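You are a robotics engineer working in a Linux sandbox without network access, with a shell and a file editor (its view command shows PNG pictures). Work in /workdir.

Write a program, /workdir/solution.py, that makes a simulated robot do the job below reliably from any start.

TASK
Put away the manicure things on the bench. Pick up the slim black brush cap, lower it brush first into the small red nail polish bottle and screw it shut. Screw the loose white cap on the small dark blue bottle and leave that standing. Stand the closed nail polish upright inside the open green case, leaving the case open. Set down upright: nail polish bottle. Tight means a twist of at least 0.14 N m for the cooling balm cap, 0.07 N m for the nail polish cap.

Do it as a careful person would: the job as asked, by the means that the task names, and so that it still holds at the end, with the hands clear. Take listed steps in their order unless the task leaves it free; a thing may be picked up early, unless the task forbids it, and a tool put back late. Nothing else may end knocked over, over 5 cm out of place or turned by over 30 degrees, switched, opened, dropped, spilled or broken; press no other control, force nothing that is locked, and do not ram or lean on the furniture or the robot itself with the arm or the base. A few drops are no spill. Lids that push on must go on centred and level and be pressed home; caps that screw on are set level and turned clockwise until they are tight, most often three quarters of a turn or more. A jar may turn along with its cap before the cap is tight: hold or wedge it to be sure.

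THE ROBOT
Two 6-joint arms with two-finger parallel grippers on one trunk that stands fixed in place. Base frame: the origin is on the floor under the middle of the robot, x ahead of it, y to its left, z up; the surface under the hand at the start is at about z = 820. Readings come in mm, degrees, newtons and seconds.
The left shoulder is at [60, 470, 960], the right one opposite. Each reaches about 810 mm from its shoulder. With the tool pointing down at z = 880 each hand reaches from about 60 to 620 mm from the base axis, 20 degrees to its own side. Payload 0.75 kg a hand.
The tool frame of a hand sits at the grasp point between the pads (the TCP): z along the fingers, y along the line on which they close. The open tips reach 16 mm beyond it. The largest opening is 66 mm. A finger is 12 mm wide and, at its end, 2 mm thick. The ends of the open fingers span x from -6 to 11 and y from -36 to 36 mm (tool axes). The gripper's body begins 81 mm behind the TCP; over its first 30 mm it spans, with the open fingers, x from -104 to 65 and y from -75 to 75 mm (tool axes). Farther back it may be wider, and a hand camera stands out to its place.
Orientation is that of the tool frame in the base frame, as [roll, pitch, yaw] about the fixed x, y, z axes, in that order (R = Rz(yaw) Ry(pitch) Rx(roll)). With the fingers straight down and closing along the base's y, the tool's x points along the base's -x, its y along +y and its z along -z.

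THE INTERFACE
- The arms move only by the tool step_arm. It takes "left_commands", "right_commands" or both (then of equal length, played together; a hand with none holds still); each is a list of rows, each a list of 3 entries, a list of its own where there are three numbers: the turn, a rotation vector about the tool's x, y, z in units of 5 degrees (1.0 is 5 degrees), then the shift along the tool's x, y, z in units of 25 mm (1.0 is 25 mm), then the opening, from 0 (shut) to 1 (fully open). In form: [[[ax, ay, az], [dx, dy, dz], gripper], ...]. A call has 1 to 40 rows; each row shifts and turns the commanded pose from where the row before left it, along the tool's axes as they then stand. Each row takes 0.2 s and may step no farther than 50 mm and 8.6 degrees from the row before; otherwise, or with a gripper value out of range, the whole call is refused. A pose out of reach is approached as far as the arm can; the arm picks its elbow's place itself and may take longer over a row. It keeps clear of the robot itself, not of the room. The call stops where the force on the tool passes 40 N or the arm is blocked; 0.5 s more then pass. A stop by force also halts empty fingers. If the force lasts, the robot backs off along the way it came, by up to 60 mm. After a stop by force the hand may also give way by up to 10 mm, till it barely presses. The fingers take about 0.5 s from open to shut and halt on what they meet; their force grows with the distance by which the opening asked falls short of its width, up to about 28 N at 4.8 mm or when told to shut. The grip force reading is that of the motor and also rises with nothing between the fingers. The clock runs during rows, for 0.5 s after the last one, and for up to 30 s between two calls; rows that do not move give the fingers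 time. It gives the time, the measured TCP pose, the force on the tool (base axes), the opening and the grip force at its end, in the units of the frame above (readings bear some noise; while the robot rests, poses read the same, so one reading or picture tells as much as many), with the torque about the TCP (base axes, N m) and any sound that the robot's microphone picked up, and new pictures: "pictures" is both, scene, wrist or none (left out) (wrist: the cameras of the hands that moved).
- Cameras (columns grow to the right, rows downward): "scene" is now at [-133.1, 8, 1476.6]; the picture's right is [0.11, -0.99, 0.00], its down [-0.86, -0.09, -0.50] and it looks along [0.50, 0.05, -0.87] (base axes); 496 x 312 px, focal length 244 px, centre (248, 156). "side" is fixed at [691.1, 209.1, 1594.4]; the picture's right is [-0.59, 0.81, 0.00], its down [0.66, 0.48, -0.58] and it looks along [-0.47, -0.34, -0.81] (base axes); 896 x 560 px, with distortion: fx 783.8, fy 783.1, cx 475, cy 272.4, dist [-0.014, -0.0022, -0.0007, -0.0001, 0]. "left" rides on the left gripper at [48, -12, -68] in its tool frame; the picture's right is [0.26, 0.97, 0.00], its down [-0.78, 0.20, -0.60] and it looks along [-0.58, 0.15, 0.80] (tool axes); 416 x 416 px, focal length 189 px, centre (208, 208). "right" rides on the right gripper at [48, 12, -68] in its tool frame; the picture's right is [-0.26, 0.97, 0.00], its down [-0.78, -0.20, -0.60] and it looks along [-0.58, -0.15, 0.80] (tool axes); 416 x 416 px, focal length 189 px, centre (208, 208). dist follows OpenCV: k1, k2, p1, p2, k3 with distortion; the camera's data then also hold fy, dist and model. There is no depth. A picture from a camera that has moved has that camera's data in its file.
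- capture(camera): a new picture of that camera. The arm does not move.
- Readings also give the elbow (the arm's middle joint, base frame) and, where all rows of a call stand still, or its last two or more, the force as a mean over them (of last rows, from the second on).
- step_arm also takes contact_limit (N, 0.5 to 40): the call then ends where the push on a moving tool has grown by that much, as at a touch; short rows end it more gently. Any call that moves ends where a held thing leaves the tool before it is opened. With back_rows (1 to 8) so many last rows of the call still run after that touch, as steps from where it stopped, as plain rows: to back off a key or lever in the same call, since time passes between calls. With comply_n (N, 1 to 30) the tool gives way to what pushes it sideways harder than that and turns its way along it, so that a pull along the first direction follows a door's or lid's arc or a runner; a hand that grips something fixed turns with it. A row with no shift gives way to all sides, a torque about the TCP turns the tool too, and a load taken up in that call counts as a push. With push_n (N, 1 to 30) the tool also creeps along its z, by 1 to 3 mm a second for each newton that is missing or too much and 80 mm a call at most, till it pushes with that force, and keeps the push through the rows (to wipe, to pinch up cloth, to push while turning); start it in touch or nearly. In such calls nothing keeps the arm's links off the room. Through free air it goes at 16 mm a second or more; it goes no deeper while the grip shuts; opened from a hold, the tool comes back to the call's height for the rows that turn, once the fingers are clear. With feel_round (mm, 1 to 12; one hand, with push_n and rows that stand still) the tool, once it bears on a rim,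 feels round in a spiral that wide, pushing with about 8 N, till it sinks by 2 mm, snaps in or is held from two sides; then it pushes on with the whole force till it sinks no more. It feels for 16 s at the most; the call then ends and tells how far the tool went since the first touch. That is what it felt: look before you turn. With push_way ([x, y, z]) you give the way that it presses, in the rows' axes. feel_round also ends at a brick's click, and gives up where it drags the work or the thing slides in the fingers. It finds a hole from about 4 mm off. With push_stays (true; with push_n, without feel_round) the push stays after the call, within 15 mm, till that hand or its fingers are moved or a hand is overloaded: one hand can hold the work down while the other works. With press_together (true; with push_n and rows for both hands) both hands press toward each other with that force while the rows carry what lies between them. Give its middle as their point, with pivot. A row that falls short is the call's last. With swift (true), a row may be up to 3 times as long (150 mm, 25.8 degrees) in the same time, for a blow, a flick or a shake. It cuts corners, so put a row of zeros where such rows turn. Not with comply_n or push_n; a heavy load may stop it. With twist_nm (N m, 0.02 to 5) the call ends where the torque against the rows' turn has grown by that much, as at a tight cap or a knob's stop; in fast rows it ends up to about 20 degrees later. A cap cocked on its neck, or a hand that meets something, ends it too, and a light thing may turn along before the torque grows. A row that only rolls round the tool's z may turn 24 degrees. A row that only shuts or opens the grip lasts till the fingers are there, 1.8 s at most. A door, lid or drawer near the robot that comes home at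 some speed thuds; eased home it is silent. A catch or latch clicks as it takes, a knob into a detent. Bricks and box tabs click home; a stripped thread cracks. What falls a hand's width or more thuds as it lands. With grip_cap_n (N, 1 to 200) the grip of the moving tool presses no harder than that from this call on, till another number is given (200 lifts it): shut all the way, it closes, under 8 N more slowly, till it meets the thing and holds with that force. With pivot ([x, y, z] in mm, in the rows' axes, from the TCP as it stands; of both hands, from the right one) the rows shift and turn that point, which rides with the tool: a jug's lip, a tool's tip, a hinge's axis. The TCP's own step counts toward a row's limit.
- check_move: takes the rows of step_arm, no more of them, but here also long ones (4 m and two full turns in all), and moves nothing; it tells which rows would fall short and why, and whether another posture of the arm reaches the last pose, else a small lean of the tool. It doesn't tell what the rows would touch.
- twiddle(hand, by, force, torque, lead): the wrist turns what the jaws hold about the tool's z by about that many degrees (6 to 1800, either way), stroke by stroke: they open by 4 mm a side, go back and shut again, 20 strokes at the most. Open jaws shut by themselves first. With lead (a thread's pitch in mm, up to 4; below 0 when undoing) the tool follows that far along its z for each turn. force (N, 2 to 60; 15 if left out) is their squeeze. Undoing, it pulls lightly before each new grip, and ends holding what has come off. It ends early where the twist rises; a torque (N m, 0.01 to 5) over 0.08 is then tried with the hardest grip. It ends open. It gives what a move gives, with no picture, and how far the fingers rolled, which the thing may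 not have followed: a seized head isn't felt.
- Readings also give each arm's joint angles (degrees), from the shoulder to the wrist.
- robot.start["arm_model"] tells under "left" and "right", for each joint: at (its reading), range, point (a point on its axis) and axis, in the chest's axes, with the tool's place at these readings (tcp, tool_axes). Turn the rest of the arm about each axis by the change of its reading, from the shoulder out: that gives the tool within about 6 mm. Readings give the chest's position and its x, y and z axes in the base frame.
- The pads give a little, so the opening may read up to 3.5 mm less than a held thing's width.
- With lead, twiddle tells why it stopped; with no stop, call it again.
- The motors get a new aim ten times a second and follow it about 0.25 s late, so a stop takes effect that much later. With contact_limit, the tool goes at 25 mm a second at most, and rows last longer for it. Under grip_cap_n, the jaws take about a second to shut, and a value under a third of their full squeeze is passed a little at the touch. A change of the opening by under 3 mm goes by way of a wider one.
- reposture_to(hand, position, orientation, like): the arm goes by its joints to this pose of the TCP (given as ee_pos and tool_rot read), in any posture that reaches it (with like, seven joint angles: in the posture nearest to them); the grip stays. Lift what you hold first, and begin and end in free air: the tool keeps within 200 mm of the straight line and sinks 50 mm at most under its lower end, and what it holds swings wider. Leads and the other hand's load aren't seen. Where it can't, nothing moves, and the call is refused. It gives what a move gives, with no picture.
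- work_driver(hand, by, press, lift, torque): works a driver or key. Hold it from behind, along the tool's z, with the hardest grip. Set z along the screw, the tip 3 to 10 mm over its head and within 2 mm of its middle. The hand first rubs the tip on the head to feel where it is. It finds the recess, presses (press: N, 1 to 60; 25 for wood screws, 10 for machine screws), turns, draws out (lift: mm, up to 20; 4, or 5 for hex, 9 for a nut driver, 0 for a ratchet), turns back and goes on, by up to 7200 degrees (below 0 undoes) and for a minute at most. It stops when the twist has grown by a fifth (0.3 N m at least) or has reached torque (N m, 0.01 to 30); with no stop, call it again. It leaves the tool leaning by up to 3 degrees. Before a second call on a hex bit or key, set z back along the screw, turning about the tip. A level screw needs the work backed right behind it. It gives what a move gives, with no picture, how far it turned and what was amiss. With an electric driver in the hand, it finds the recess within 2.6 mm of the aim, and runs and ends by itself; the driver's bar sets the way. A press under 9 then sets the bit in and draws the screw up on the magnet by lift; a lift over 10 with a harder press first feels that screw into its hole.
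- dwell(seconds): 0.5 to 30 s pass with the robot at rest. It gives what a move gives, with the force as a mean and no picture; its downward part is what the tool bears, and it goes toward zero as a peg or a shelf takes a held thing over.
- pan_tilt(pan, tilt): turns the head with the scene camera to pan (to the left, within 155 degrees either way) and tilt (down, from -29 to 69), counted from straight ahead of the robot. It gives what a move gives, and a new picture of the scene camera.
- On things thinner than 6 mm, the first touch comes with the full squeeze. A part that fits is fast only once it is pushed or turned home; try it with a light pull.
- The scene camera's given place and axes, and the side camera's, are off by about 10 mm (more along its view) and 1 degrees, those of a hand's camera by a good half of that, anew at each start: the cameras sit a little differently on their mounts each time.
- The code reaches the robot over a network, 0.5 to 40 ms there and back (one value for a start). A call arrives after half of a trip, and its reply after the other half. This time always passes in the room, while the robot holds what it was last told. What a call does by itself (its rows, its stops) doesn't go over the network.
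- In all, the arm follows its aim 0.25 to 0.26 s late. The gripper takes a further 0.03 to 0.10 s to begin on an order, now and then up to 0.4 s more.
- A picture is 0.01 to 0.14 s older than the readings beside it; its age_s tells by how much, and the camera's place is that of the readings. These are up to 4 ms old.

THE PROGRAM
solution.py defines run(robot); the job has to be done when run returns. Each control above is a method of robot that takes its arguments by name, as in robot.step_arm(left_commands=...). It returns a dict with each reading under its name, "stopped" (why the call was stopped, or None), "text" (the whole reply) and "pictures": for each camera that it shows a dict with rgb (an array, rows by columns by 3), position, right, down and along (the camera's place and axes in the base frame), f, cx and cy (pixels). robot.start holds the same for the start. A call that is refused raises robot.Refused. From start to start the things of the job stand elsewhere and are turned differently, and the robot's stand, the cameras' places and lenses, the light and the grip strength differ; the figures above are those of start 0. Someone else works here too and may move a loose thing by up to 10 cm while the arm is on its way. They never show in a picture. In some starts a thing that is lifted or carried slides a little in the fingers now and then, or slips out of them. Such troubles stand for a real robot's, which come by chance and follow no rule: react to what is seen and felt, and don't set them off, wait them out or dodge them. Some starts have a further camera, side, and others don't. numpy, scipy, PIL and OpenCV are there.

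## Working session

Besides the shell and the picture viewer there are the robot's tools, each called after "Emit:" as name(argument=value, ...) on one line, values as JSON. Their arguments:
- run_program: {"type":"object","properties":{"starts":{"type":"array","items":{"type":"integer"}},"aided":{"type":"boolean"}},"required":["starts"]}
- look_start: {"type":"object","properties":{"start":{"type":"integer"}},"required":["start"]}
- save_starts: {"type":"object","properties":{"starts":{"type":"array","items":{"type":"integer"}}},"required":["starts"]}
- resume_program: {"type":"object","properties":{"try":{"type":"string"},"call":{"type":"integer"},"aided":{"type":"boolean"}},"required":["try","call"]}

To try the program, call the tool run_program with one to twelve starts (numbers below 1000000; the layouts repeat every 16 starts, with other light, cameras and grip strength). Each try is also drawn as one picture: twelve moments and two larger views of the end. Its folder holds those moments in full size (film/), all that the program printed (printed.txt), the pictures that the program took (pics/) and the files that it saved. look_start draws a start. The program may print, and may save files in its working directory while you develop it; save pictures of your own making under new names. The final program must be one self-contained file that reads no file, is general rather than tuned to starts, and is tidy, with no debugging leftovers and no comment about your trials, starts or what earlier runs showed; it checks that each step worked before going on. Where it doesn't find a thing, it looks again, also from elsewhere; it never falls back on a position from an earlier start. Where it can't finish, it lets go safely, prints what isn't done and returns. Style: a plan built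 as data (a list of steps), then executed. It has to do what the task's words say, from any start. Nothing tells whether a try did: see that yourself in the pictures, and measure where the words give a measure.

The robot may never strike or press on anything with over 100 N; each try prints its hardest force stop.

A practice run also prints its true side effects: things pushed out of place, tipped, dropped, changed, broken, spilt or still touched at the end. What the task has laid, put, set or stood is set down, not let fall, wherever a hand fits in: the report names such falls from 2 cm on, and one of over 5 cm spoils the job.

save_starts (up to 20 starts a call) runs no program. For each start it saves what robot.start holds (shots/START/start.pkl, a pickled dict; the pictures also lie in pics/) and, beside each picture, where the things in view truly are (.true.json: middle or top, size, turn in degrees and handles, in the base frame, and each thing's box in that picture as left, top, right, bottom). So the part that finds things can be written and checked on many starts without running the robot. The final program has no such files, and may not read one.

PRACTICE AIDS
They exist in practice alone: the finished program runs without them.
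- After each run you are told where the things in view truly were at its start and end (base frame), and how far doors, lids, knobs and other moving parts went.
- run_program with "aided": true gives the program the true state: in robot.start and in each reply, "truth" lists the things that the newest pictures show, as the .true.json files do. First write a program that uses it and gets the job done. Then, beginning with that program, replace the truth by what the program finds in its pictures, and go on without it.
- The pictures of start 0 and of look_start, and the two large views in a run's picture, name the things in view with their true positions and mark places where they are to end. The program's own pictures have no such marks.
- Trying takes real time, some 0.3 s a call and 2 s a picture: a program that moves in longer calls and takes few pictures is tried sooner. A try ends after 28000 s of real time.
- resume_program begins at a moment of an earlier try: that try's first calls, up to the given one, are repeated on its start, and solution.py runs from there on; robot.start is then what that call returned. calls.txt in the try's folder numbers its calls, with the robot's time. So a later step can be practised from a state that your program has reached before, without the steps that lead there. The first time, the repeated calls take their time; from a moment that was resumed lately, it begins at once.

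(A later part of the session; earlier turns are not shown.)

```bash
cd /workdir; cat src/g_world.py src/h_hands.py
```

```text
# ------------------------------------------------------ what is on the bench

OPEN, CAPPED, SCREWED, TIGHT = range(4)
SLIDE = 14.0  # how far a carried thing may slide down unnoticed
PAD = 7.0  # how far beyond the TCP the fingers bear on a thing

# Where the fingers take a thing: the height on its axis, the width there, and whether it has flats.
Grip = collections.namedtuple("Grip", "height width square")

# The hands' places for a look over the whole bench: x, y of the left, y of the right.
SURVEY = [(310, (70, -320)), (310, (200, -200)), (310, (330, -70)), (410, (330, -90)), (410, (90, -300))]


class Thing:
    """One of the job's things. It rests at a pose, or an arm holds it, or it is lost from sight.

    Shared are the heights of a low and a high grip, at which two hands can hold it at once.
    """

    def __init__(self, name, shape, grip=None, shared=()):
        self.name, self.shape, self.grip = name, shape, grip
        self.shared = [grip._replace(height=height) for height in shared]
        self.home = self.rest = self.arm = self.in_hand = self.held_at = None
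        self.lost = True

    @property
    def pose(self):
        return self.arm.pose @ self.in_hand if self.arm else self.rest

    @property
    def middle(self):
        return self.pose(self.shape.middle)

    @property
    def upright(self):
        return self.pose.R[2, 2] > 0.95

    @property
    def grips(self):
        return [self.grip]

    @property
    def held_crosswise(self):
        return bool(self.arm) and self.in_hand.R[2, 2] > -0.5

    def hand_to(self, arm, pose=None, grip=None):
        """Note that an arm holds it from now on, or that none does."""
        self.rest, self.held_at = pose or self.pose, grip or self.held_at
        self.arm, self.in_hand = arm, arm and arm.pose.inverse() @ self.rest


class Bottle(Thing):
    """A bottle, which takes in its cap once that is on. Seats are the heights of the cap's foot, loose and screwed."""

    def __init__(self, name, shape, grip, shared, cap, seats, torque):
        super().__init__(name, shape, grip, shared)
        self.bare, self.cap, self.seats, self.torque = shape, cap, seats, torque
        self.reach_stage(OPEN)

    def reach_stage(self, stage):
        self.stage, self.seat = stage, self.seats[stage >= SCREWED]
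        self.shape = self.bare.topped(self.cap.shape, self.seat) if stage > OPEN else self.bare
        self.cap_grip = self.cap.grip._replace(height=self.cap.grip.height + self.seat)

    @property
    def grips(self):
        return [self.grip] + [self.cap_grip] * (self.stage >= SCREWED)

    @property
    def held_by_cap(self):
        return bool(self.arm) and self.held_at.width == self.cap.grip.width

    def leave_cap(self):
        """Note that the hand holds only the cap, and that the bottle has to be looked for."""
        self.cap.hand_to(self.arm, self.pose @ Pose(UP * self.seat), self.cap.grip)
        self.hand_to(None)
        self.reach_stage(OPEN)
        self.lost = True


class World:
    """What is known about the bench and the things on it."""

    def __init__(self, rig):
        self.rig = rig
        brush = Thing("brush cap", BRUSH, Grip(45, 14.6, False), (34, 50))
        cap = Thing("white cap", BALM_CAP, Grip(11, 22.9, False), (6, 14))
        self.polish = Bottle("nail polish", POLISH, Grip(16, 26.2, True), (12, 27), brush, (10.0, 8.0), 0.07)
        self.balm = Bottle("blue bottle", BALM, Grip(21, 31.2, False), (16, 31), cap, (56.3, 53.0), 0.14)
        self.case = Thing("green case", CASE)
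        self.z, self.clutter, self.surveys = BENCH_ABOUT, None, 0

    @property
    def things(self):
        bottles = [self.polish, self.balm]
        return bottles + [bottle.cap for bottle in bottles if bottle.stage == OPEN] + [self.case]

    @property
    def placed(self):
        return [thing for thing in self.things if thing.pose]

    def load(self, arm):
        return next((thing for thing in self.things if thing.arm is arm), None)

    def body(self, arm):
        thing = self.load(arm)
        if not thing:
            return Body(max(arm.width, arm.grip))
        points = thing.pose(thing.shape.points[::5])
        return Body(arm.width, arm.pose.inverse()(np.vstack([points, points - UP * SLIDE])))

    def space(self, arm=None, without=(), more=()):
        """The obstacles, less some things; for an arm, with the other hand and less its own load."""
        clouds = [thing.pose(thing.shape.points) for thing in self.placed
                  if thing not in without and not (arm and thing.arm is arm)]
        if arm:
            other = self.rig.other(arm)
            clouds.append(other.pose(Body(other.width).points))
        return Space(self.z, self.clutter, clouds + list(more))

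    def look(self, arm):
        other = self.rig.other(arm)
        return self.rig.look(arm).behind([other.pose(finger(FINGER_BODY, side, other.width)) for side in (-1, 1)])

    def survey(self, arms):
        """Look over the bench with some hands, each time from other places."""
        views, tilted = [], turn([0, -20, 0]) @ DOWN
        shift = yaw(137 * self.surveys)[:, 0] * 30 * bool(self.surveys)
        self.surveys += 1
        for x, y in SURVEY:
            self.rig.move({arm: Pose(shift + [x, y[arm.side < 0], self.z + 210], tilted) for arm in arms}, 170, 2)
            views += [self.rig.look(arm) for arm in arms]
        return views

    def calibrate(self):
        """Fit the arms' errors to pictures from many postures, and find everything in the same pictures."""
        views, close = self.survey(self.rig.arms), []
        for roll, width in ((-100, FULL_OPEN), (0, 45), (100, FULL_OPEN)):
            for arm in self.rig.arms:
                arm.grip = width
            self.rig.move({arm: arm.facing([350, 200 * arm.side, self.z + 160], roll=-arm.side * roll)
                           for arm in self.rig.arms}, 170, 2)
            close += [self.rig.look(arm) for arm in self.rig.arms]
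        calibration = Calibration(self.rig.arms)
        for arm in self.rig.arms:
            calibration.find_mount(arm, [view for view in close if view.arm is arm])
        calibration.add(views + close, (28, 4))
        self.z = calibration.z
        views += close
        for _ in range(3):
            if all([self.search(thing, views, SEEN) for thing in self.things if thing.lost]):
                self.clutter = clutter_cells(views, self.z, self.things)
                return
            views += self.survey(self.rig.arms)
        raise Trouble("not all the things are to be seen")

    def views_of(self, thing, views):
        """The views, with whatever stands before the thing counted as hidden."""
        def nearer(view):
            return [other.pose(points) for other in self.placed for points, _ in other.shape.parts
                    if other is not thing and not other.lost
                    and norm(other.pose(points.mean(0)) - view.camera.p) < norm(thing.middle - view.camera.p)]
        return [view.behind(nearer(view)) for view in views]

    def confirm(self, thing, views):
        """Fit a resting thing anew; it is lost if the views show it neither there nor nearby."""
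        was, middle = thing.pose, thing.middle
        angles = (0, 180) if not thing.upright else (0, -30, 30) if thing.shape.period == 90 else (0,)
        starts = [Pose(middle, yaw(angle) @ was.R) @ Pose(-thing.shape.middle) for angle in angles]
        pose, score = best_fit(thing.shape, self.views_of(thing, views), starts, ON_BENCH)
        thing.rest, thing.lost = (was, True) if score < SEEN else (pose, False)
        if score < SURE:
            self.search(thing, views, max(SURE, score + 0.15), 130)
        if thing.lost or norm(thing.middle - middle) > 12 or thing.pose.R[:, 2] @ was.R[:, 2] < 0.8:
            raise Trouble(f"the {thing.name} is not as it was")
        return norm(thing.middle - middle)

    def confirm_held(self, thing, views):
        """Fit anew how a thing sits in the fingers: as it was gripped, or slid, unless the views show otherwise."""
        tool, views = thing.arm.pose, self.views_of(thing, views)
        way = tool.R[:, 2] if thing.held_crosswise else -thing.pose.R[:, 2]
        room = np.clip(thing.shape.height - thing.in_hand.inverse()(UP * PAD)[2], 1, 36)
        starts = [thing.pose.shifted(way * slide) for slide in np.arange(0, room, 7)]
        pose, score = best_fit(thing.shape, views, starts, [3, 0.7, 5, 1, 5, 3], tool.R, tie=0.1)
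        if score < 0.75 * SEEN or not thing.arm.holds(thing.held_at):
            raise Trouble(f"the {thing.name} can't be made out in the fingers")
        moved = pose(thing.shape.middle) - thing.middle
        slide = moved @ way * (abs(moved @ way) > 2.8)
        if abs((moved - slide * way) @ tool.R[:, 2]) < 2.8:
            plain = thing.pose.shifted(way * slide)
            pose = fit_shape(thing.shape, views, plain, [3, 0.7, 0, 1, 5, 3], (7, 4, 2), tool.R)[0]
            if norm(pose.p - plain.p) < 2.2 and angle_between(pose.R[:, 2], plain.R[:, 2]) < 6:
                pose = plain
        thing.hand_to(thing.arm, pose)

    def recognise(self, bottle, views):
        """Tell anew whether a resting bottle has its cap on, by whether that cap is to be seen elsewhere."""
        cap = bottle.cap
        pose, score = better(find(cap.shape, views, self.z), find(cap.shape, views, self.z, True))
        if bottle.stage > OPEN and score > SURE and norm((pose(cap.shape.middle) - bottle.middle)[:2]) > 30:
            bottle.reach_stage(OPEN)
            cap.lost = True
        elif bottle.stage == OPEN and cap.lost and score < SEEN:
            if find(bottle.bare.topped(cap.shape, bottle.seat), views, self.z)[1] > SURE:
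                bottle.reach_stage(CAPPED)

    def search(self, thing, views, least, within=300):
        """Look for a lost thing in some views, standing or lying; tells whether it was found."""
        near = thing.pose and thing.pose.p
        pose, score = find(thing.shape, views, self.z, False, near, within)
        if score < SURE and thing.grip:
            pose, score = better((pose, score), find(thing.shape, views, self.z, True, near, within))
        if score >= least:
            thing.rest, thing.lost = pose, False
            if thing.home is None or thing.upright and not thing.held_at:
                thing.home = pose.p
        return score >= least


# ------------------------------------------------------------ the hands' skills

STANDOFF = 60.0  # how far back along the fingers a hand looks before it goes in
LIFT = 28.0
OPENING = 18.0  # how much wider than a thing the fingers open
LEANS = (0, 12, -12, 24, -24, 36, -36, 48, -48)
CROSSWISE = (90, -90, 102, -102, 114, -114)
SLANTING = (78, -78, 66, -66, 54, -54)

# An arm, where it takes a thing, and the tool's pose in the thing's frame.
Grasp = collections.namedtuple("Grasp", "arm grip tool")


def grasp_pose(grip, around, lean, depth=PAD):
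    """The tool's pose on a thing: turned around its axis, leaning from it, the axis so deep in the fingers."""
    R = yaw(around) @ turn([0, lean, 0]) @ DOWN
    return Pose(UP * grip.height - depth * R[:, 2], R)


def standing(place, cost=0.0):
    """Goals for a thing that is to stand at a place, turned any way."""
    return [(cost, Pose(place, yaw(angle))) for angle in range(0, 360, 15)]


def straightened(pose, place):
    return Pose(place, swing(pose.R[:, 2], UP) @ pose.R)


class Stop:
    """Costs of a hand's stop at a thing: it comes and goes along its fingers, or lifts the thing."""

    def __init__(self, arm, grip, space, lift=LIFT, unwound=False):
        self.arm, self.space, self.lift, self.unwound = arm, space, lift, unwound
        self.body = Body(grip.width + OPENING)

    def poses(self, pose):
        return [pose.shifted(UP * self.lift), pose.backed(STANDOFF), pose]

    def strain(self, pose):
        if pose.R[2, 2] > -0.5 or self.arm.chain.stretch(pose) < 10:
            return BLOCKED
        roll = self.arm.chain.sense * self.arm.joints_for(pose)[5]
        wish = (roll + ROLL_END) / 150 if self.unwound else 0.1 * abs(roll) / ROLL_END
        return max(map(self.arm.strain, self.poses(pose))) + wish

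    def risk(self, pose):
        return max(self.space.risk(self.body, at) for at in self.poses(pose) + [pose.backed(STANDOFF / 2)])

    def best(self, goals, tool):
        """The cost of the best of some (cost, pose) goals for a thing so held, and the tool's pose there."""
        return cheapest([(cost + self.strain(goal @ tool), goal @ tool) for cost, goal in goals], self.risk)


class Hands:
    """Moves that carry things about, each of them checked."""

    def __init__(self, rig, world):
        self.rig, self.world = rig, world

    def travel(self, arm, goal, speed=130.0):
        """Go to a pose by a way that is clear; a load is carried no higher than need be."""
        world, load = self.world, self.world.load(arm)
        space, body = world.space(arm), world.body(arm)
        if space.risk(body, arm.pose) >= BLOCKED:
            self.rig.move({arm: arm.pose.shifted(UP * LIFT) if load else arm.pose.backed(STANDOFF)}, 50)

        def raised(pose, level):
            pose = pose.shifted(UP * max(0, world.z + level - pose(body.points)[:, 2].min()))
            while arm.chain.stretch(pose) < 14 and pose.p[0] > 200:
                pose = pose.shifted(-5 * yaw(arm.heading(pose.p))[:, 0])
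            return pose

        def way(level):
            aims, last = [], arm.pose
            for stop in (raised(last, level), raised(goal, level), goal):
                if norm(stop.p - last.p) + norm(turn_of(stop.R.T @ last.R)) > 3:
                    aims += arm.path_to(arm.joints_for(stop), speed, aims[-1] if aims else None)
                    aims, last = aims + aims[-1:], stop
            return aims or [arm.aim]

        def risk(aims):
            risks = [space.risk(body, arm.tool_at(q), comfort=24) for q in aims]
            return max(risks) + 0.1 * sum(risks)

        liked = 120 if not load and norm((goal.p - arm.pose.p)[:2]) > 50 else 0
        ways = [(abs(level - liked) / 200, way(level)) for level in (0, 30, 55, 85, 120, 160, 200)]
        self.rig.play({arm: cheapest(ways, risk, np.inf)[1]}, 1)

    def park(self, arm):
        """Take a hand out of the other's way; a load stays upright."""
        place = np.array([290, 380 * arm.side, self.world.z + 200])
        if norm(arm.pose.p - place) > 25:
            kept = Pose(place, yaw(arm.heading(place) - arm.heading(arm.pose.p)) @ arm.pose.R)
            self.travel(arm, kept if self.world.load(arm) else arm.facing(place, 10), 160)

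    def plan_pick(self, thing, goals, lift=LIFT, grips=None, leans=LEANS, lean_cost=0.6, unwound=False):
        """The best grasp from which a thing can reach one of its goals, and its cost."""
        space, options = self.world.space(without=[thing]), []
        itself = Space(-np.inf, [[0, 0]], [thing.pose(thing.shape.points)])
        free = [arm for arm in self.rig.arms if not self.world.load(arm)]
        depths = (PAD,) if thing.upright else (PAD, PAD + 5)
        for arm, grip, lean, depth in itertools.product(free, grips or thing.grips, leans, depths):
            here = Stop(arm, grip, space, unwound=unwound and not goals)
            arounds = range(0, 360, 90 if grip.square and thing.upright else 15)
            tools = [grasp_pose(grip, around, lean, depth) for around in arounds]
            strains = [here.strain(thing.pose @ tool) for tool in tools]
            if min(strains) >= BLOCKED or itself.risk(here.body, thing.pose @ tools[0]) >= BLOCKED:
                continue
            cost = lean_cost * abs(abs(lean) - leans[0]) / 48 + (depth - PAD) / 5
            cost += Stop(arm, grip, space, lift, unwound).best(goals, tools[0])[0] if goals else 0
            options += [(cost + strain, (here, Grasp(arm, grip, tool))) for strain, tool in zip(strains, tools)]
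        cost, option = cheapest(options, lambda option: option[0].risk(thing.pose @ option[1].tool))
        return cost, option and option[1]

    def close_on(self, thing, grasp):
        """From the standoff, go in to a thing and grip it."""
        arm, goal = grasp.arm, thing.pose @ grasp.tool
        self.rig.settle(arm, goal.backed(STANDOFF), 3, 8, tries=3)
        self.rig.settle(arm, goal.backed(9), 1.5, 3, speed=70, tries=4)
        self.rig.settle(arm, goal)
        self.rig.set_grip(arm, 0)
        if not -4.5 < arm.width - grasp.grip.width < 3.5:
            self.rig.set_grip(arm, grasp.grip.width + OPENING)
            self.rig.move({arm: goal.backed(STANDOFF)}, 60)
            thing.lost = not thing.arm
            raise Trouble(f"the fingers missed the {thing.name}")

    def take(self, thing, grasp):
        """Grip a resting thing."""
        if not grasp:
            raise Trouble(f"no hand can get at the {thing.name}")
        arm = grasp.arm
        self.park(self.rig.other(arm))
        arm.grip = grasp.grip.width + OPENING
        self.travel(arm, (thing.pose @ grasp.tool).backed(STANDOFF))
        for _ in range(3):
            if self.world.confirm(thing, [self.world.look(arm)]) < 2.5:
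                break
            self.rig.move({arm: (thing.pose @ grasp.tool).backed(STANDOFF)}, 50)
        self.close_on(thing, grasp)
        aside = arm.pose.inverse()(thing.pose(UP * grasp.grip.height))[1]
        thing.hand_to(arm, thing.pose.shifted(-aside * arm.pose.R[:, 1]), grasp.grip)

    def lift(self, thing, height=LIFT):
        arm = thing.arm
        self.rig.settle(arm, arm.pose.shifted(UP * height), 9, 5, tries=3)
        if not arm.holds(thing.held_at):
            raise Trouble(f"the {thing.name} did not stay in the fingers")

    def carry(self, thing, goals, lift=LIFT, unwound=False):
        """Bring a held thing over the best of its goals; gives that place."""
        arm = thing.arm
        self.park(self.rig.other(arm))
        stop = Stop(arm, thing.held_at, self.world.space(without=[thing]), lift, unwound)
        pose = stop.best(goals, thing.in_hand.inverse())[1]
        if not pose:
            raise Trouble(f"the hand can't bring the {thing.name} to its place")
        self.travel(arm, pose.shifted(UP * lift), 100)
        return pose(thing.in_hand.p)

    def hold_at(self, thing, place, within, height, askew=3.0, tries=9):
        """Hold a thing with its foot at a place, and upright if it leans by more than askew."""
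        arm = thing.arm
        pose = straightened(thing.pose, place) @ thing.in_hand.inverse()
        if angle_between(thing.pose.R[:, 2], UP) < askew or not arm.reaches(pose):
            pose = arm.pose.shifted(place - thing.pose.p)
        self.rig.settle(arm, pose, within, height, thing.in_hand.p, 40, tries)

    def lower(self, thing, place):
        """Lower a thing in small steps until something bears it; tells whether its foot is then at the place."""
        self.hold_at(thing, place + UP * 6, 1.5, 2.5, askew=5, tries=5)
        stalls = 0
        for _ in range(16):
            before = thing.pose.p
            self.rig.shift(thing.arm, np.r_[(place - before)[:2], -3.5 * (1 + stalls)], speed=20)
            stalls = (stalls + 1) * (before[2] - thing.pose.p[2] < 1.5)
            if stalls > (thing.pose.p[2] > place[2] + 2):
                break
        self.rig.shift(thing.arm, np.zeros(3))
        return abs(thing.pose.p[2] - place[2]) < 5

    def release(self, thing, z):
        """Let go of a thing that stands on the level z, draw back and see that it stays."""
        arm = thing.arm
        thing.hand_to(None, straightened(thing.pose, np.r_[thing.pose.p[:2], z]))
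        self.rig.set_grip(arm, thing.held_at.width + OPENING)
        self.rig.move({arm: arm.pose.backed(STANDOFF)}, 60)
        self.world.confirm(thing, [self.world.look(arm)])

    def bring(self, thing, goals, lift=LIFT, into=None):
        """Pick a thing up, unless it is held, and stand it at one of its goals, which may lie in another thing."""
        if not thing.arm:
            self.take(thing, self.plan_pick(thing, goals, lift)[1])
            self.lift(thing)
        place = self.carry(thing, goals, lift)
        views = [self.world.look(thing.arm)]
        self.world.confirm_held(thing, views)
        if into:
            place = into.pose.inverse()(place)
            self.world.confirm(into, views)
            place = into.pose(place)
        self.lower(thing, place)
        self.release(thing, place[2])

    def plan_meeting(self, thing, grip, tools, turning):
        """Where a hand holds a thing out to the other, and the best of some tool poses on it for that one."""
        arm, other = thing.arm, self.rig.other(thing.arm)
        own, theirs = Body(thing.held_at.width + OPENING), Body(grip.width + OPENING)
        space, options = self.world.space(without=[thing]), []
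        palm = cKDTree(thing.in_hand.inverse()(PALM))
        tools = [tool for tool in tools if palm.query(tool(theirs.points))[0].min() > 10]
        for tilt, roll, tool in itertools.product((45,) if turning else (45, 62), range(0, 360, 15), tools):
            R = turn([-tilt * arm.side, 0, 0]) @ DOWN @ yaw(roll)
            askew = angle_between(R @ thing.in_hand.R @ tool.R[:, 2], [0, arm.side, -1])
            if askew > (10 if turning else 30):
                continue
            for x, y, height in itertools.product((320, 360), (0, -50, 50), (75, 110, 145, 180)):
                pose = Pose([x, y, self.world.z + height] - R @ thing.in_hand(UP * grip.height), R)
                wound = turning * (arm.chain.sense * arm.joints_for(pose)[5] + 180)
                cost = (height + wound + askew) / 150 + arm.strain(pose) + other.strain(pose @ thing.in_hand @ tool)
                options.append((cost, (pose, tool)))

        def risk(option):
            pose, taking = option[0], option[0] @ thing.in_hand @ option[1]
            poses = [pose @ Pose(R=yaw(roll)) for roll in range(0, 360, 45)] if turning else [pose]
            return max([space.risk(own, at, 24) for at in poses]
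                       + [space.risk(theirs, taking.backed(back), 24) for back in (0, STANDOFF)])

        option = cheapest(options, risk)[1]
        if not option:
            raise Trouble("there is no room for the hands to meet")
        return option

    def meet(self, thing, grip, tools, turning=False):
        """Hold a thing out to the other hand, which grips it too."""
        arm, other = thing.arm, self.rig.other(thing.arm)
        meeting, tool = self.plan_meeting(thing, grip, tools, turning)
        self.park(other)
        self.travel(arm, meeting, 100)
        other.grip = grip.width + OPENING
        self.travel(other, (thing.pose @ tool).backed(STANDOFF))
        self.world.confirm_held(thing, [self.world.look(arm), self.world.look(other)])
        self.close_on(thing, Grasp(other, grip, tool))
        thing.hand_to(other, grip=grip)

    def draw_back(self, arm):
        """Open a hand and draw it back along its fingers."""
        self.rig.set_grip(arm, arm.width + OPENING)
        self.rig.move({arm: arm.pose.backed(STANDOFF)}, 70)

    def hand_over(self, thing):
        """Pass a thing that is held crosswise to the other hand, which takes it from its top."""
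        arm, grip = thing.arm, max(thing.grips + thing.shared, key=lambda grip: grip.height)
        around = bearing(thing.in_hand.R[1])
        self.meet(thing, grip, [grasp_pose(grip, around + half, 0) for half in (0, 180)])
        self.draw_back(arm)

    def let_go(self, arm):
        """Lower what a hand holds to the bench, wherever it is, and open the fingers."""
        thing = self.world.load(arm)
        drop = thing.pose(thing.shape.points)[:, 2].min() - self.world.z
        with contextlib.suppress(Trouble):
            self.rig.settle(arm, arm.pose.shifted(-UP * drop), 5, 2, speed=25, tries=4)
        thing.hand_to(None)
        self.draw_back(arm)

    def watch(self, arm, point, subjects=()):
        """Bring a free hand to where its camera sees a point from the side, clear of a hand that turns over it."""
        world, body, options = self.world, Body(FULL_OPEN), []
        turning = sweep(CIRCLE, (75, 110), (112, 140), (112, 240)) + [*point[:2], world.z]
        space, between = world.space(arm, more=[turning]), world.space(without=subjects).solids
        for lean, swerve, away, height in itertools.product((45, 28), (0, 22, -22, 44, -44), (140, 175, 210),
                                                            (70, 105, 140)):
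            place = point[:2] - away * yaw(arm.heading(point) + swerve)[:2, 0]
            pose = Pose([*place, world.z + height], arm.facing(point, lean, swerve=swerve).R)
            options.append((away / 100 + height / 100 + arm.strain(pose), pose))

        def further(pose):
            line = subdivide([pose(arm.eye().p), point], 8)
            return space.risk(body, pose, comfort=24) + 3 * (between.query(line)[0].min() < 22)

        pose = cheapest(options, further)[1]
        if pose:
            arm.grip = FULL_OPEN
            self.travel(arm, pose, 160)
        return bool(pose)
```

```bash
cd /workdir; cat src/i_job.py src/j_plan.py
```

```text
# ------------------------------------------------------------------- the job

WORK_AREA = np.array(list(itertools.product(range(315, 480, 10), range(-330, 331, 10))), float)
NEAR_HOME = 30.0  # how far from its first place the blue bottle may be left
CASE_FLOOR = np.array([0.0, -3.0, 3.0])
IDLE_TORQUE = 0.06  # what the wrist reads while it turns freely
NUDGES = [(0, 0, 0), (-1.7, 0, 0), (1.7, 0, 0), (0, -1.7, 0), (0, 1.7, 0)]  # where a cap feels for the neck, in tool axes


class Job:
    """The steps of the job. Each does nothing if its aim is already reached."""

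    def __init__(self, robot):
        self.rig = Rig(robot)
        self.world = World(self.rig)
        self.hands = Hands(self.rig, self.world)
        self.in_doubt = False

    def calibrate(self):
        if self.world.clutter is None:
            self.world.calibrate()

    def spots(self, thing, wish, count=3):
        """The best free spots of the bench for a thing, as (cost, place); wish gives each place's own cost."""
        room = self.world.space(without=[thing]).room(WORK_AREA) - thing.shape.radius
        places = np.c_[WORK_AREA, np.full(len(room), self.world.z)]
        costs = wish(places) + (np.maximum(0, 55 - room) / 25) ** 2 + BLOCKED * (room < 18)
        spots = []
        for i in np.argsort(costs):
            if len(spots) < count and all(norm(places[i] - place) > 25 for _, place in spots):
                spots.append((costs[i], places[i]))
        return spots

    def goals(self, thing, wish):
        return [goal for cost, place in self.spots(thing, wish) for goal in standing(place, cost)]

    @staticmethod
    def upright_reach(arm, places, height):
        """The cost of reaching down to some places from this height over them."""
        spare = arm.chain.upper + arm.chain.fore - np.linalg.norm(
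            places + UP * (height + arm.chain.hand) - arm.chain.shoulder, axis=-1)
        return (np.maximum(0, 30 - spare) / 20) ** 2 + BLOCKED * (spare < 12)

    def turning_cost(self, arm, bottle, place):
        """The cost of a hand's turning a bottle's cap all round at a place."""
        space, body = self.world.space(without=[bottle, bottle.cap]), Body(bottle.cap.grip.width + OPENING)
        over = place + UP * (bottle.cap_grip.height + PAD)
        return (self.upright_reach(arm, place, bottle.cap_grip.height + PAD + STANDOFF)
                + max(space.risk(body, arm.facing(over, roll=roll)) for roll in range(0, 360, 30)))

    def make_room(self, bottle):
        """Have a bottle stand where a hand can get its cap and turn it all round."""
        world, cap = self.world, bottle.cap
        if bottle.stage == TIGHT or bottle.held_by_cap:
            return
        extra = {arm: 0.0 for arm in self.rig.arms}
        if bottle.stage == OPEN:
            extra = {arm: BLOCKED * (cap.arm is not arm) if cap.arm else
                     min(3.0, self.upright_reach(arm, cap.pose.p, cap.grip.height + PAD + STANDOFF))
                     + norm(cap.pose.p - arm.chain.shoulder) / 100 for arm in extra}
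        extra = {arm: cost - min(extra.values()) for arm, cost in extra.items()}
        here = bottle.pose.p
        staying = min(cost + self.turning_cost(arm, bottle, here) for arm, cost in extra.items())
        if bottle.arm:
            staying = np.inf
        if staying < 1.2:
            return
        spots = []
        for arm, cost in extra.items():
            def wish(places):
                far = np.linalg.norm(places - bottle.home, axis=1)
                return (far / 200 + 0.7 * (bottle is world.balm and far > NEAR_HOME)
                        + self.upright_reach(arm, places, bottle.cap_grip.height + PAD + STANDOFF))
            spots += [(cost + own, self.turning_cost(arm, bottle, place), place)
                      for own, place in self.spots(bottle, wish, 8) if cost + own < BLOCKED]
        spots = sorted(spots, key=lambda spot: spot[0] + spot[1])[:3]
        if not spots:
            raise Trouble(f"there is no room for the {bottle.name}")
        if staying > spots[0][1] + 0.6:
            least = spots[0][0] + spots[0][1]
            self.hands.bring(bottle, [goal for a, b, place in spots for goal in standing(place, a + b - least)])

    def put_cap_on(self, bottle):
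        """Pick up a bottle's cap and lower it onto the neck, watched by both hands' cameras."""
        world, hands, cap = self.world, self.hands, bottle.cap
        if bottle.stage > OPEN:
            return
        mouth = bottle.bare.height
        lift = mouth - bottle.seat + SLIDE + 8
        seats = standing(bottle.pose(UP * bottle.seat))
        if not cap.arm:
            hands.take(cap, hands.plan_pick(cap, seats, lift, lean_cost=6, unwound=True)[1])
            hands.lift(cap)
        hands.carry(cap, seats, lift, unwound=True)
        arm, other = cap.arm, self.rig.other(cap.arm)
        world.confirm(bottle, [world.look(arm)])
        eyes = [arm] + [other] * hands.watch(other, bottle.pose(UP * mouth), [bottle, cap])
        if not any(self.enter(bottle, eyes, nudge) for nudge in NUDGES):
            hands.lift(cap)
            raise Trouble(f"the {cap.name} does not find the neck")
        for height in np.arange(mouth - 13, bottle.seat + 7, -9):
            hands.hold_at(cap, bottle.pose(UP * height), 0.8, 3, askew=90, tries=4)
        seated = hands.lower(cap, bottle.pose(UP * bottle.seat))
        views = world.views_of(bottle, [world.look(eye) for eye in eyes])
        pose, score = fit_shape(bottle.bare, views, bottle.pose, ON_BENCH)
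        seated = seated and score > SEEN and norm((pose.p - cap.pose.p)[:2]) < 3.5
        bottle.reach_stage(CAPPED)
        bottle.hand_to(arm, bottle.pose if seated else cap.pose @ Pose(-UP * bottle.seat), bottle.cap_grip)
        cap.hand_to(None)
        if not seated:
            self.try_thread(bottle, eyes)

    def enter(self, bottle, eyes, nudge):
        """Line a cap up over its bottle and lower it a little; tells whether it passed the neck's rim."""
        world, cap, arm = self.world, bottle.cap, bottle.cap.arm
        mouth = world.z + bottle.bare.height
        if cap.pose.p[2] < mouth + 2:
            self.rig.shift(arm, UP * 9)
        for _ in range(4):
            views = [world.look(eye) for eye in eyes]
            world.confirm_held(cap, views)
            world.confirm(bottle, views[:1])
            over = np.r_[(bottle.pose.p + arm.pose.R @ nudge)[:2], mouth + 4]
            if norm((over - cap.pose.p)[:2]) < 0.7 and abs((over - cap.pose.p)[2]) < 3:
                break
            self.hands.hold_at(cap, over, 0.45, 1.5)
        for _ in range(2):
            self.rig.shift(arm, over - UP * 9.5 - cap.pose.p, speed=20)
            if cap.pose.p[2] < mouth - 3:
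                return True
        return False

    def take_cap(self, bottle):
        """Grip the cap of a standing bottle straight from above, with the wrist unwound."""
        self.hands.take(bottle, self.hands.plan_pick(bottle, [], grips=[bottle.cap_grip], leans=[0], unwound=True)[1])

    @staticmethod
    def well_gripped(bottle, arm):
        return arm.grip == 0 and abs(arm.width - bottle.cap_grip.width) < 2.5

    def coaxial(self, bottle, arm):
        """Whether a hand holds a bottle's cap so that a roll of the wrist turns it cleanly."""
        held = arm.pose.inverse() @ bottle.pose
        pad = held(UP * bottle.cap_grip.height) - UP * PAD
        return (self.well_gripped(bottle, arm) and norm(pad[:2]) < 3 and abs(pad[2]) < 5
                and angle_between(held.R[:, 2], -UP) < 5)

    def screw(self, bottle):
        """Press the cap on and turn it clockwise as far as the wrist goes."""
        world, rig, hands = self.world, self.rig, self.hands
        if bottle.stage > CAPPED:
            return
        if bottle.arm and not (self.coaxial(bottle, bottle.arm) and bottle.arm.roll < -60):
            hands.release(bottle, world.z)
        if not bottle.arm:
            self.take_cap(bottle)
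        arm, other = bottle.arm, rig.other(bottle.arm)
        eyes = [arm] + [other] * hands.watch(other, bottle.pose(UP * bottle.bare.height), [bottle])
        rig.twist(arm, ROLL_END - arm.roll, push_n=8, push_way=list(-arm.chain.forward(arm.aim).R[2]))
        bottle.hand_to(arm, straightened(bottle.pose, np.r_[bottle.pose.p[:2], world.z]))
        self.try_thread(bottle, eyes)

    def try_thread(self, bottle, eyes):
        """Lift a cap a little; its thread has taken if the bottle is seen to come along."""
        below = straightened(bottle.pose, np.r_[bottle.pose.p[:2], self.world.z])
        self.hands.lift(bottle, 20)
        views = [self.world.look(eye) for eye in eyes]
        turns = [Pose(R=yaw(angle)) for angle in range(0, bottle.shape.period, 30)]
        stayed = best_fit(bottle.bare, views, [below @ t for t in turns], ON_BENCH)
        came = best_fit(bottle.bare, views, [bottle.pose @ t for t in turns], [3, 3, 3, 2, 2, 15])
        if came[1] < max(stayed[1], 0.75 * SEEN):
            bottle.leave_cap()
            self.hands.lift(bottle.cap, bottle.bare.height - bottle.seat + 10)
            raise Trouble(f"the thread of the {bottle.cap.name} did not take")
        bottle.hand_to(bottle.arm, came[0])
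        bottle.reach_stage(SCREWED)

    def tighten(self, bottle):
        """Hold the bottle in one hand and turn the cap with the other until the torque says it is tight."""
        hands = self.hands
        if bottle.stage == TIGHT:
            return
        if not bottle.arm:
            self.take_cap(bottle)
            hands.lift(bottle)
        arm, holder = bottle.arm, self.rig.other(bottle.arm)
        arounds = range(0, 360, 90 if bottle.grip.square else 15)
        hands.meet(bottle, bottle.grip, [grasp_pose(bottle.grip, around, 90) for around in arounds], turning=True)
        try:
            for _ in range(4):
                if not (self.coaxial(bottle, arm) and arm.roll < 70):
                    self.regrip(bottle)
                if self.turn_tight(bottle, arm):
                    bottle.reach_stage(TIGHT)
                    break
            else:
                raise Trouble(f"the {bottle.cap.name} did not get tight")
            if not self.well_gripped(bottle, arm):
                self.regrip(bottle)
        finally:
            if self.well_gripped(bottle, arm):
                bottle.hand_to(arm, grip=bottle.cap_grip)
            hands.draw_back(self.rig.other(bottle.arm))

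    def turn_tight(self, bottle, arm):
        """Turn a cap in small steps until the torque is twice what is asked, or the fingers slip above that asked.

        The joint sticks and slips, so the torque is a mean over some steps. A cap that slips
        wanders out of the fingers, so the turning ends when they close in.
        """
        width, torques, slipping = arm.width, [], 0
        while arm.roll < ROLL_END - 2 and arm.width > width - 1.2 and len(torques) < 60:
            self.rig.twist(arm, 2, rest=0)
            torques.append(arm.torque - IDLE_TORQUE)
            load = sum(torques[-6:]) / 6 / bottle.torque
            slipping += load > 1.2
            if load > 2.1 or slipping > 18:
                return True
        return False

    def regrip(self, bottle):
        """While one hand holds a bottle crosswise, the other takes its cap anew with the wrist unwound."""
        rig, holder, arm = self.rig, bottle.arm, self.rig.other(bottle.arm)
        rig.set_grip(arm, bottle.cap_grip.width + OPENING)
        rig.move({arm: arm.pose.backed(25)}, 50)
        tools = [grasp_pose(bottle.cap_grip, around, 0) for around in range(0, 360, 10)]
        tool = min(tools, key=lambda tool: arm.strain(bottle.pose @ tool) * 30
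                   + arm.chain.sense * arm.joints_for(bottle.pose @ tool)[5])
        rig.move({arm: (bottle.pose @ tool).backed(25)})
        self.world.confirm_held(bottle, [self.world.look(arm), self.world.look(holder)])
        rig.settle(arm, bottle.pose @ tool)
        rig.set_grip(arm, 0)
        if not self.well_gripped(bottle, arm):
            raise Trouble(f"the fingers missed the {bottle.cap.name}")

    def set_aside(self, bottle):
        """Stand a closed bottle on the bench, where the hand that reaches the case can get it."""
        case = self.world.case
        if not bottle.arm:
            return
        shoulder = min((arm.chain.shoulder for arm in self.rig.arms), key=lambda place: norm(case.pose.p - place))
        self.hands.bring(bottle, self.goals(bottle, lambda places: (
            (np.maximum(0, np.linalg.norm(places - shoulder, axis=1) - 560) / 90) ** 2
            + self.upright_reach(bottle.arm, places, 120)
            + np.linalg.norm(places - case.pose.p, axis=1) / 300)))

    def put_back(self, bottle):
        """Stand a bottle where it stood at first."""
        home, arm = bottle.home, bottle.arm
        if bottle.held_by_cap:
            self.hands.bring(bottle, self.goals(bottle, lambda places: (
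                self.upright_reach(arm, places, 130) + np.linalg.norm(places - home, axis=1) / 25)))
        if bottle.arm or norm((bottle.pose.p - home)[:2]) > NEAR_HOME:
            shifts = [(0, 0, 0)] + [yaw(angle)[:, 0] * 15 for angle in (120, 180, 240)]
            self.hands.bring(bottle, [goal for shift in shifts for goal in standing(home + shift, norm(shift) / 40)])

    def stowed(self, bottle):
        place = self.world.case.pose.inverse()(bottle.pose.p)
        return not bottle.arm and bottle.upright and abs(place[0]) < 36 and abs(place[1]) < 20

    def stow(self, bottle):
        """Stand a bottle in the open case."""
        case = self.world.case
        if not self.stowed(bottle):
            self.hands.bring(bottle, standing(case.pose(CASE_FLOOR)), lift=36 + SLIDE + 8, into=case)
        if not self.stowed(bottle):
            raise Trouble(f"the {bottle.name} does not stand in the case")

    def look_over(self, bottle):
        """See that a bottle still stands as it was left."""
        self.clear_hands()
        self.world.confirm(bottle, best_views(self.world.survey(self.rig.arms), bottle.middle))

    def take_stock(self):
        """See what the hands still hold, and find what is lost. In doubt, empty them and look at everything."""
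        world, in_doubt, self.in_doubt = self.world, self.in_doubt, False
        for arm in self.rig.arms:
            thing = world.load(arm)
            if thing and not arm.holds(thing.held_at):
                thing.hand_to(None)
                thing.lost = True
        if in_doubt:
            self.clear_hands()
            views = world.survey(self.rig.arms)
            for bottle in (world.polish, world.balm):
                world.recognise(bottle, views)
            for thing in world.things:
                world.search(thing, views, SEEN if thing.lost else SURE)
        free = [arm for arm in self.rig.arms if not world.load(arm)]
        for arms in (free, self.rig.arms):
            lost = [thing for thing in world.things if thing.lost]
            if lost and arms:
                for arm in sorted(self.rig.arms, key=lambda arm: arm.pose.p[2]):
                    self.hands.park(arm)
                views = world.survey(arms)
                for thing in lost:
                    world.search(thing, views, SEEN)
        for thing in world.things:
            if thing.lost:
                raise Trouble(f"the {thing.name} is nowhere to be seen")

    def set_down(self, arm):
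        """Stand what a hand holds on a free spot nearby."""
        thing = self.world.load(arm)
        if thing:
            self.hands.bring(thing, self.goals(thing, lambda places: (
                self.upright_reach(arm, places, 130) + np.linalg.norm(places - thing.home, axis=1) / 200)))

    def lay_nearer(self, thing):
        """Move a lying thing to where a hand can take it squarely."""
        hands = self.hands
        hands.take(thing, hands.plan_pick(thing, [], grips=thing.shared[:1], leans=SLANTING)[1])
        arm, lying = thing.arm, thing.pose.R
        hands.lift(thing)
        spots = self.spots(thing, lambda places: 3 * self.upright_reach(arm, places, 190))
        hands.carry(thing, [(cost, Pose(place + UP * thing.shape.radius, goal.R @ lying) @ Pose(-thing.shape.middle))
                            for cost, place in spots for _, goal in standing(place)])
        hands.let_go(arm)

    def right_fallen(self):
        """Pick up what lies on its side, and turn it upright by passing it to the other hand."""
        hands = self.hands
        for thing in self.world.things:
            if not thing.arm and not thing.upright:
                for arm in self.rig.arms:
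                    self.set_down(arm)
                if not hands.plan_pick(thing, [], grips=thing.shared[:1], leans=CROSSWISE)[1]:
                    self.lay_nearer(thing)
                hands.take(thing, hands.plan_pick(thing, [], grips=thing.shared[:1], leans=CROSSWISE)[1])
                hands.lift(thing)
            if thing.held_crosswise:
                hands.hand_over(thing)
                if isinstance(thing, Bottle):
                    self.set_down(thing.arm)

    def clear_hands(self):
        """Set down whatever is still held, and take both hands away."""
        for arm in self.rig.arms:
            with contextlib.suppress(Trouble):
                self.set_down(arm)
            if self.world.load(arm):
                self.hands.let_go(arm)
        for arm in self.rig.arms:
            self.hands.park(arm)


# ------------------------------------------------------------------ the plan

TRIES_A_STEP, TRIES_IN_ALL = 6, 20

# Each step: what it does, the method that does it, and the bottles that it is about.
PLAN = [
    ("look over the bench", Job.calibrate),
    ("find the things", Job.take_stock),
    ("right what has fallen", Job.right_fallen),
    ("make room for the nail polish", Job.make_room, "polish"),
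    ("lower the brush cap into the nail polish", Job.put_cap_on, "polish"),
    ("screw the brush cap on", Job.screw, "polish"),
    ("tighten the brush cap", Job.tighten, "polish"),
    ("set the nail polish down", Job.set_aside, "polish"),
    ("make room for the blue bottle", Job.make_room, "balm"),
    ("put the white cap on the blue bottle", Job.put_cap_on, "balm"),
    ("screw the white cap on", Job.screw, "balm"),
    ("tighten the white cap", Job.tighten, "balm"),
    ("leave the blue bottle standing in its place", Job.put_back, "balm"),
    ("stand the nail polish in the case", Job.stow, "polish"),
    ("see that the blue bottle still stands", Job.look_over, "balm"),
    ("take the hands away", Job.clear_hands),
]


def carry_out(job, plan):
    """Go through a plan, from its top again after any trouble; gives the steps that are left undone."""
    failures, done = collections.Counter(), 0
    while sum(failures.values()) < TRIES_IN_ALL and max(failures.values(), default=0) < TRIES_A_STEP:
        for index, (words, step, *bottles) in enumerate(plan):
            try:
                step(job, *[getattr(job.world, name) for name in bottles])
            except Trouble as trouble:
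                print(f"Could not {words}: {trouble}.")
                failures[index] += 1
                job.in_doubt = failures[index] % 2 == 0
                done = index if bottles else done
                break
        else:
            return []
    return plan[done:-1]


def run(robot):
    job = Job(robot)
    undone = carry_out(job, PLAN)
    if undone and job.world.clutter is not None:
        with contextlib.suppress(Trouble):
            job.clear_hands()
    print("Not done: " + "; ".join(step[0] for step in undone) + "." if undone else "The job is done.")
```

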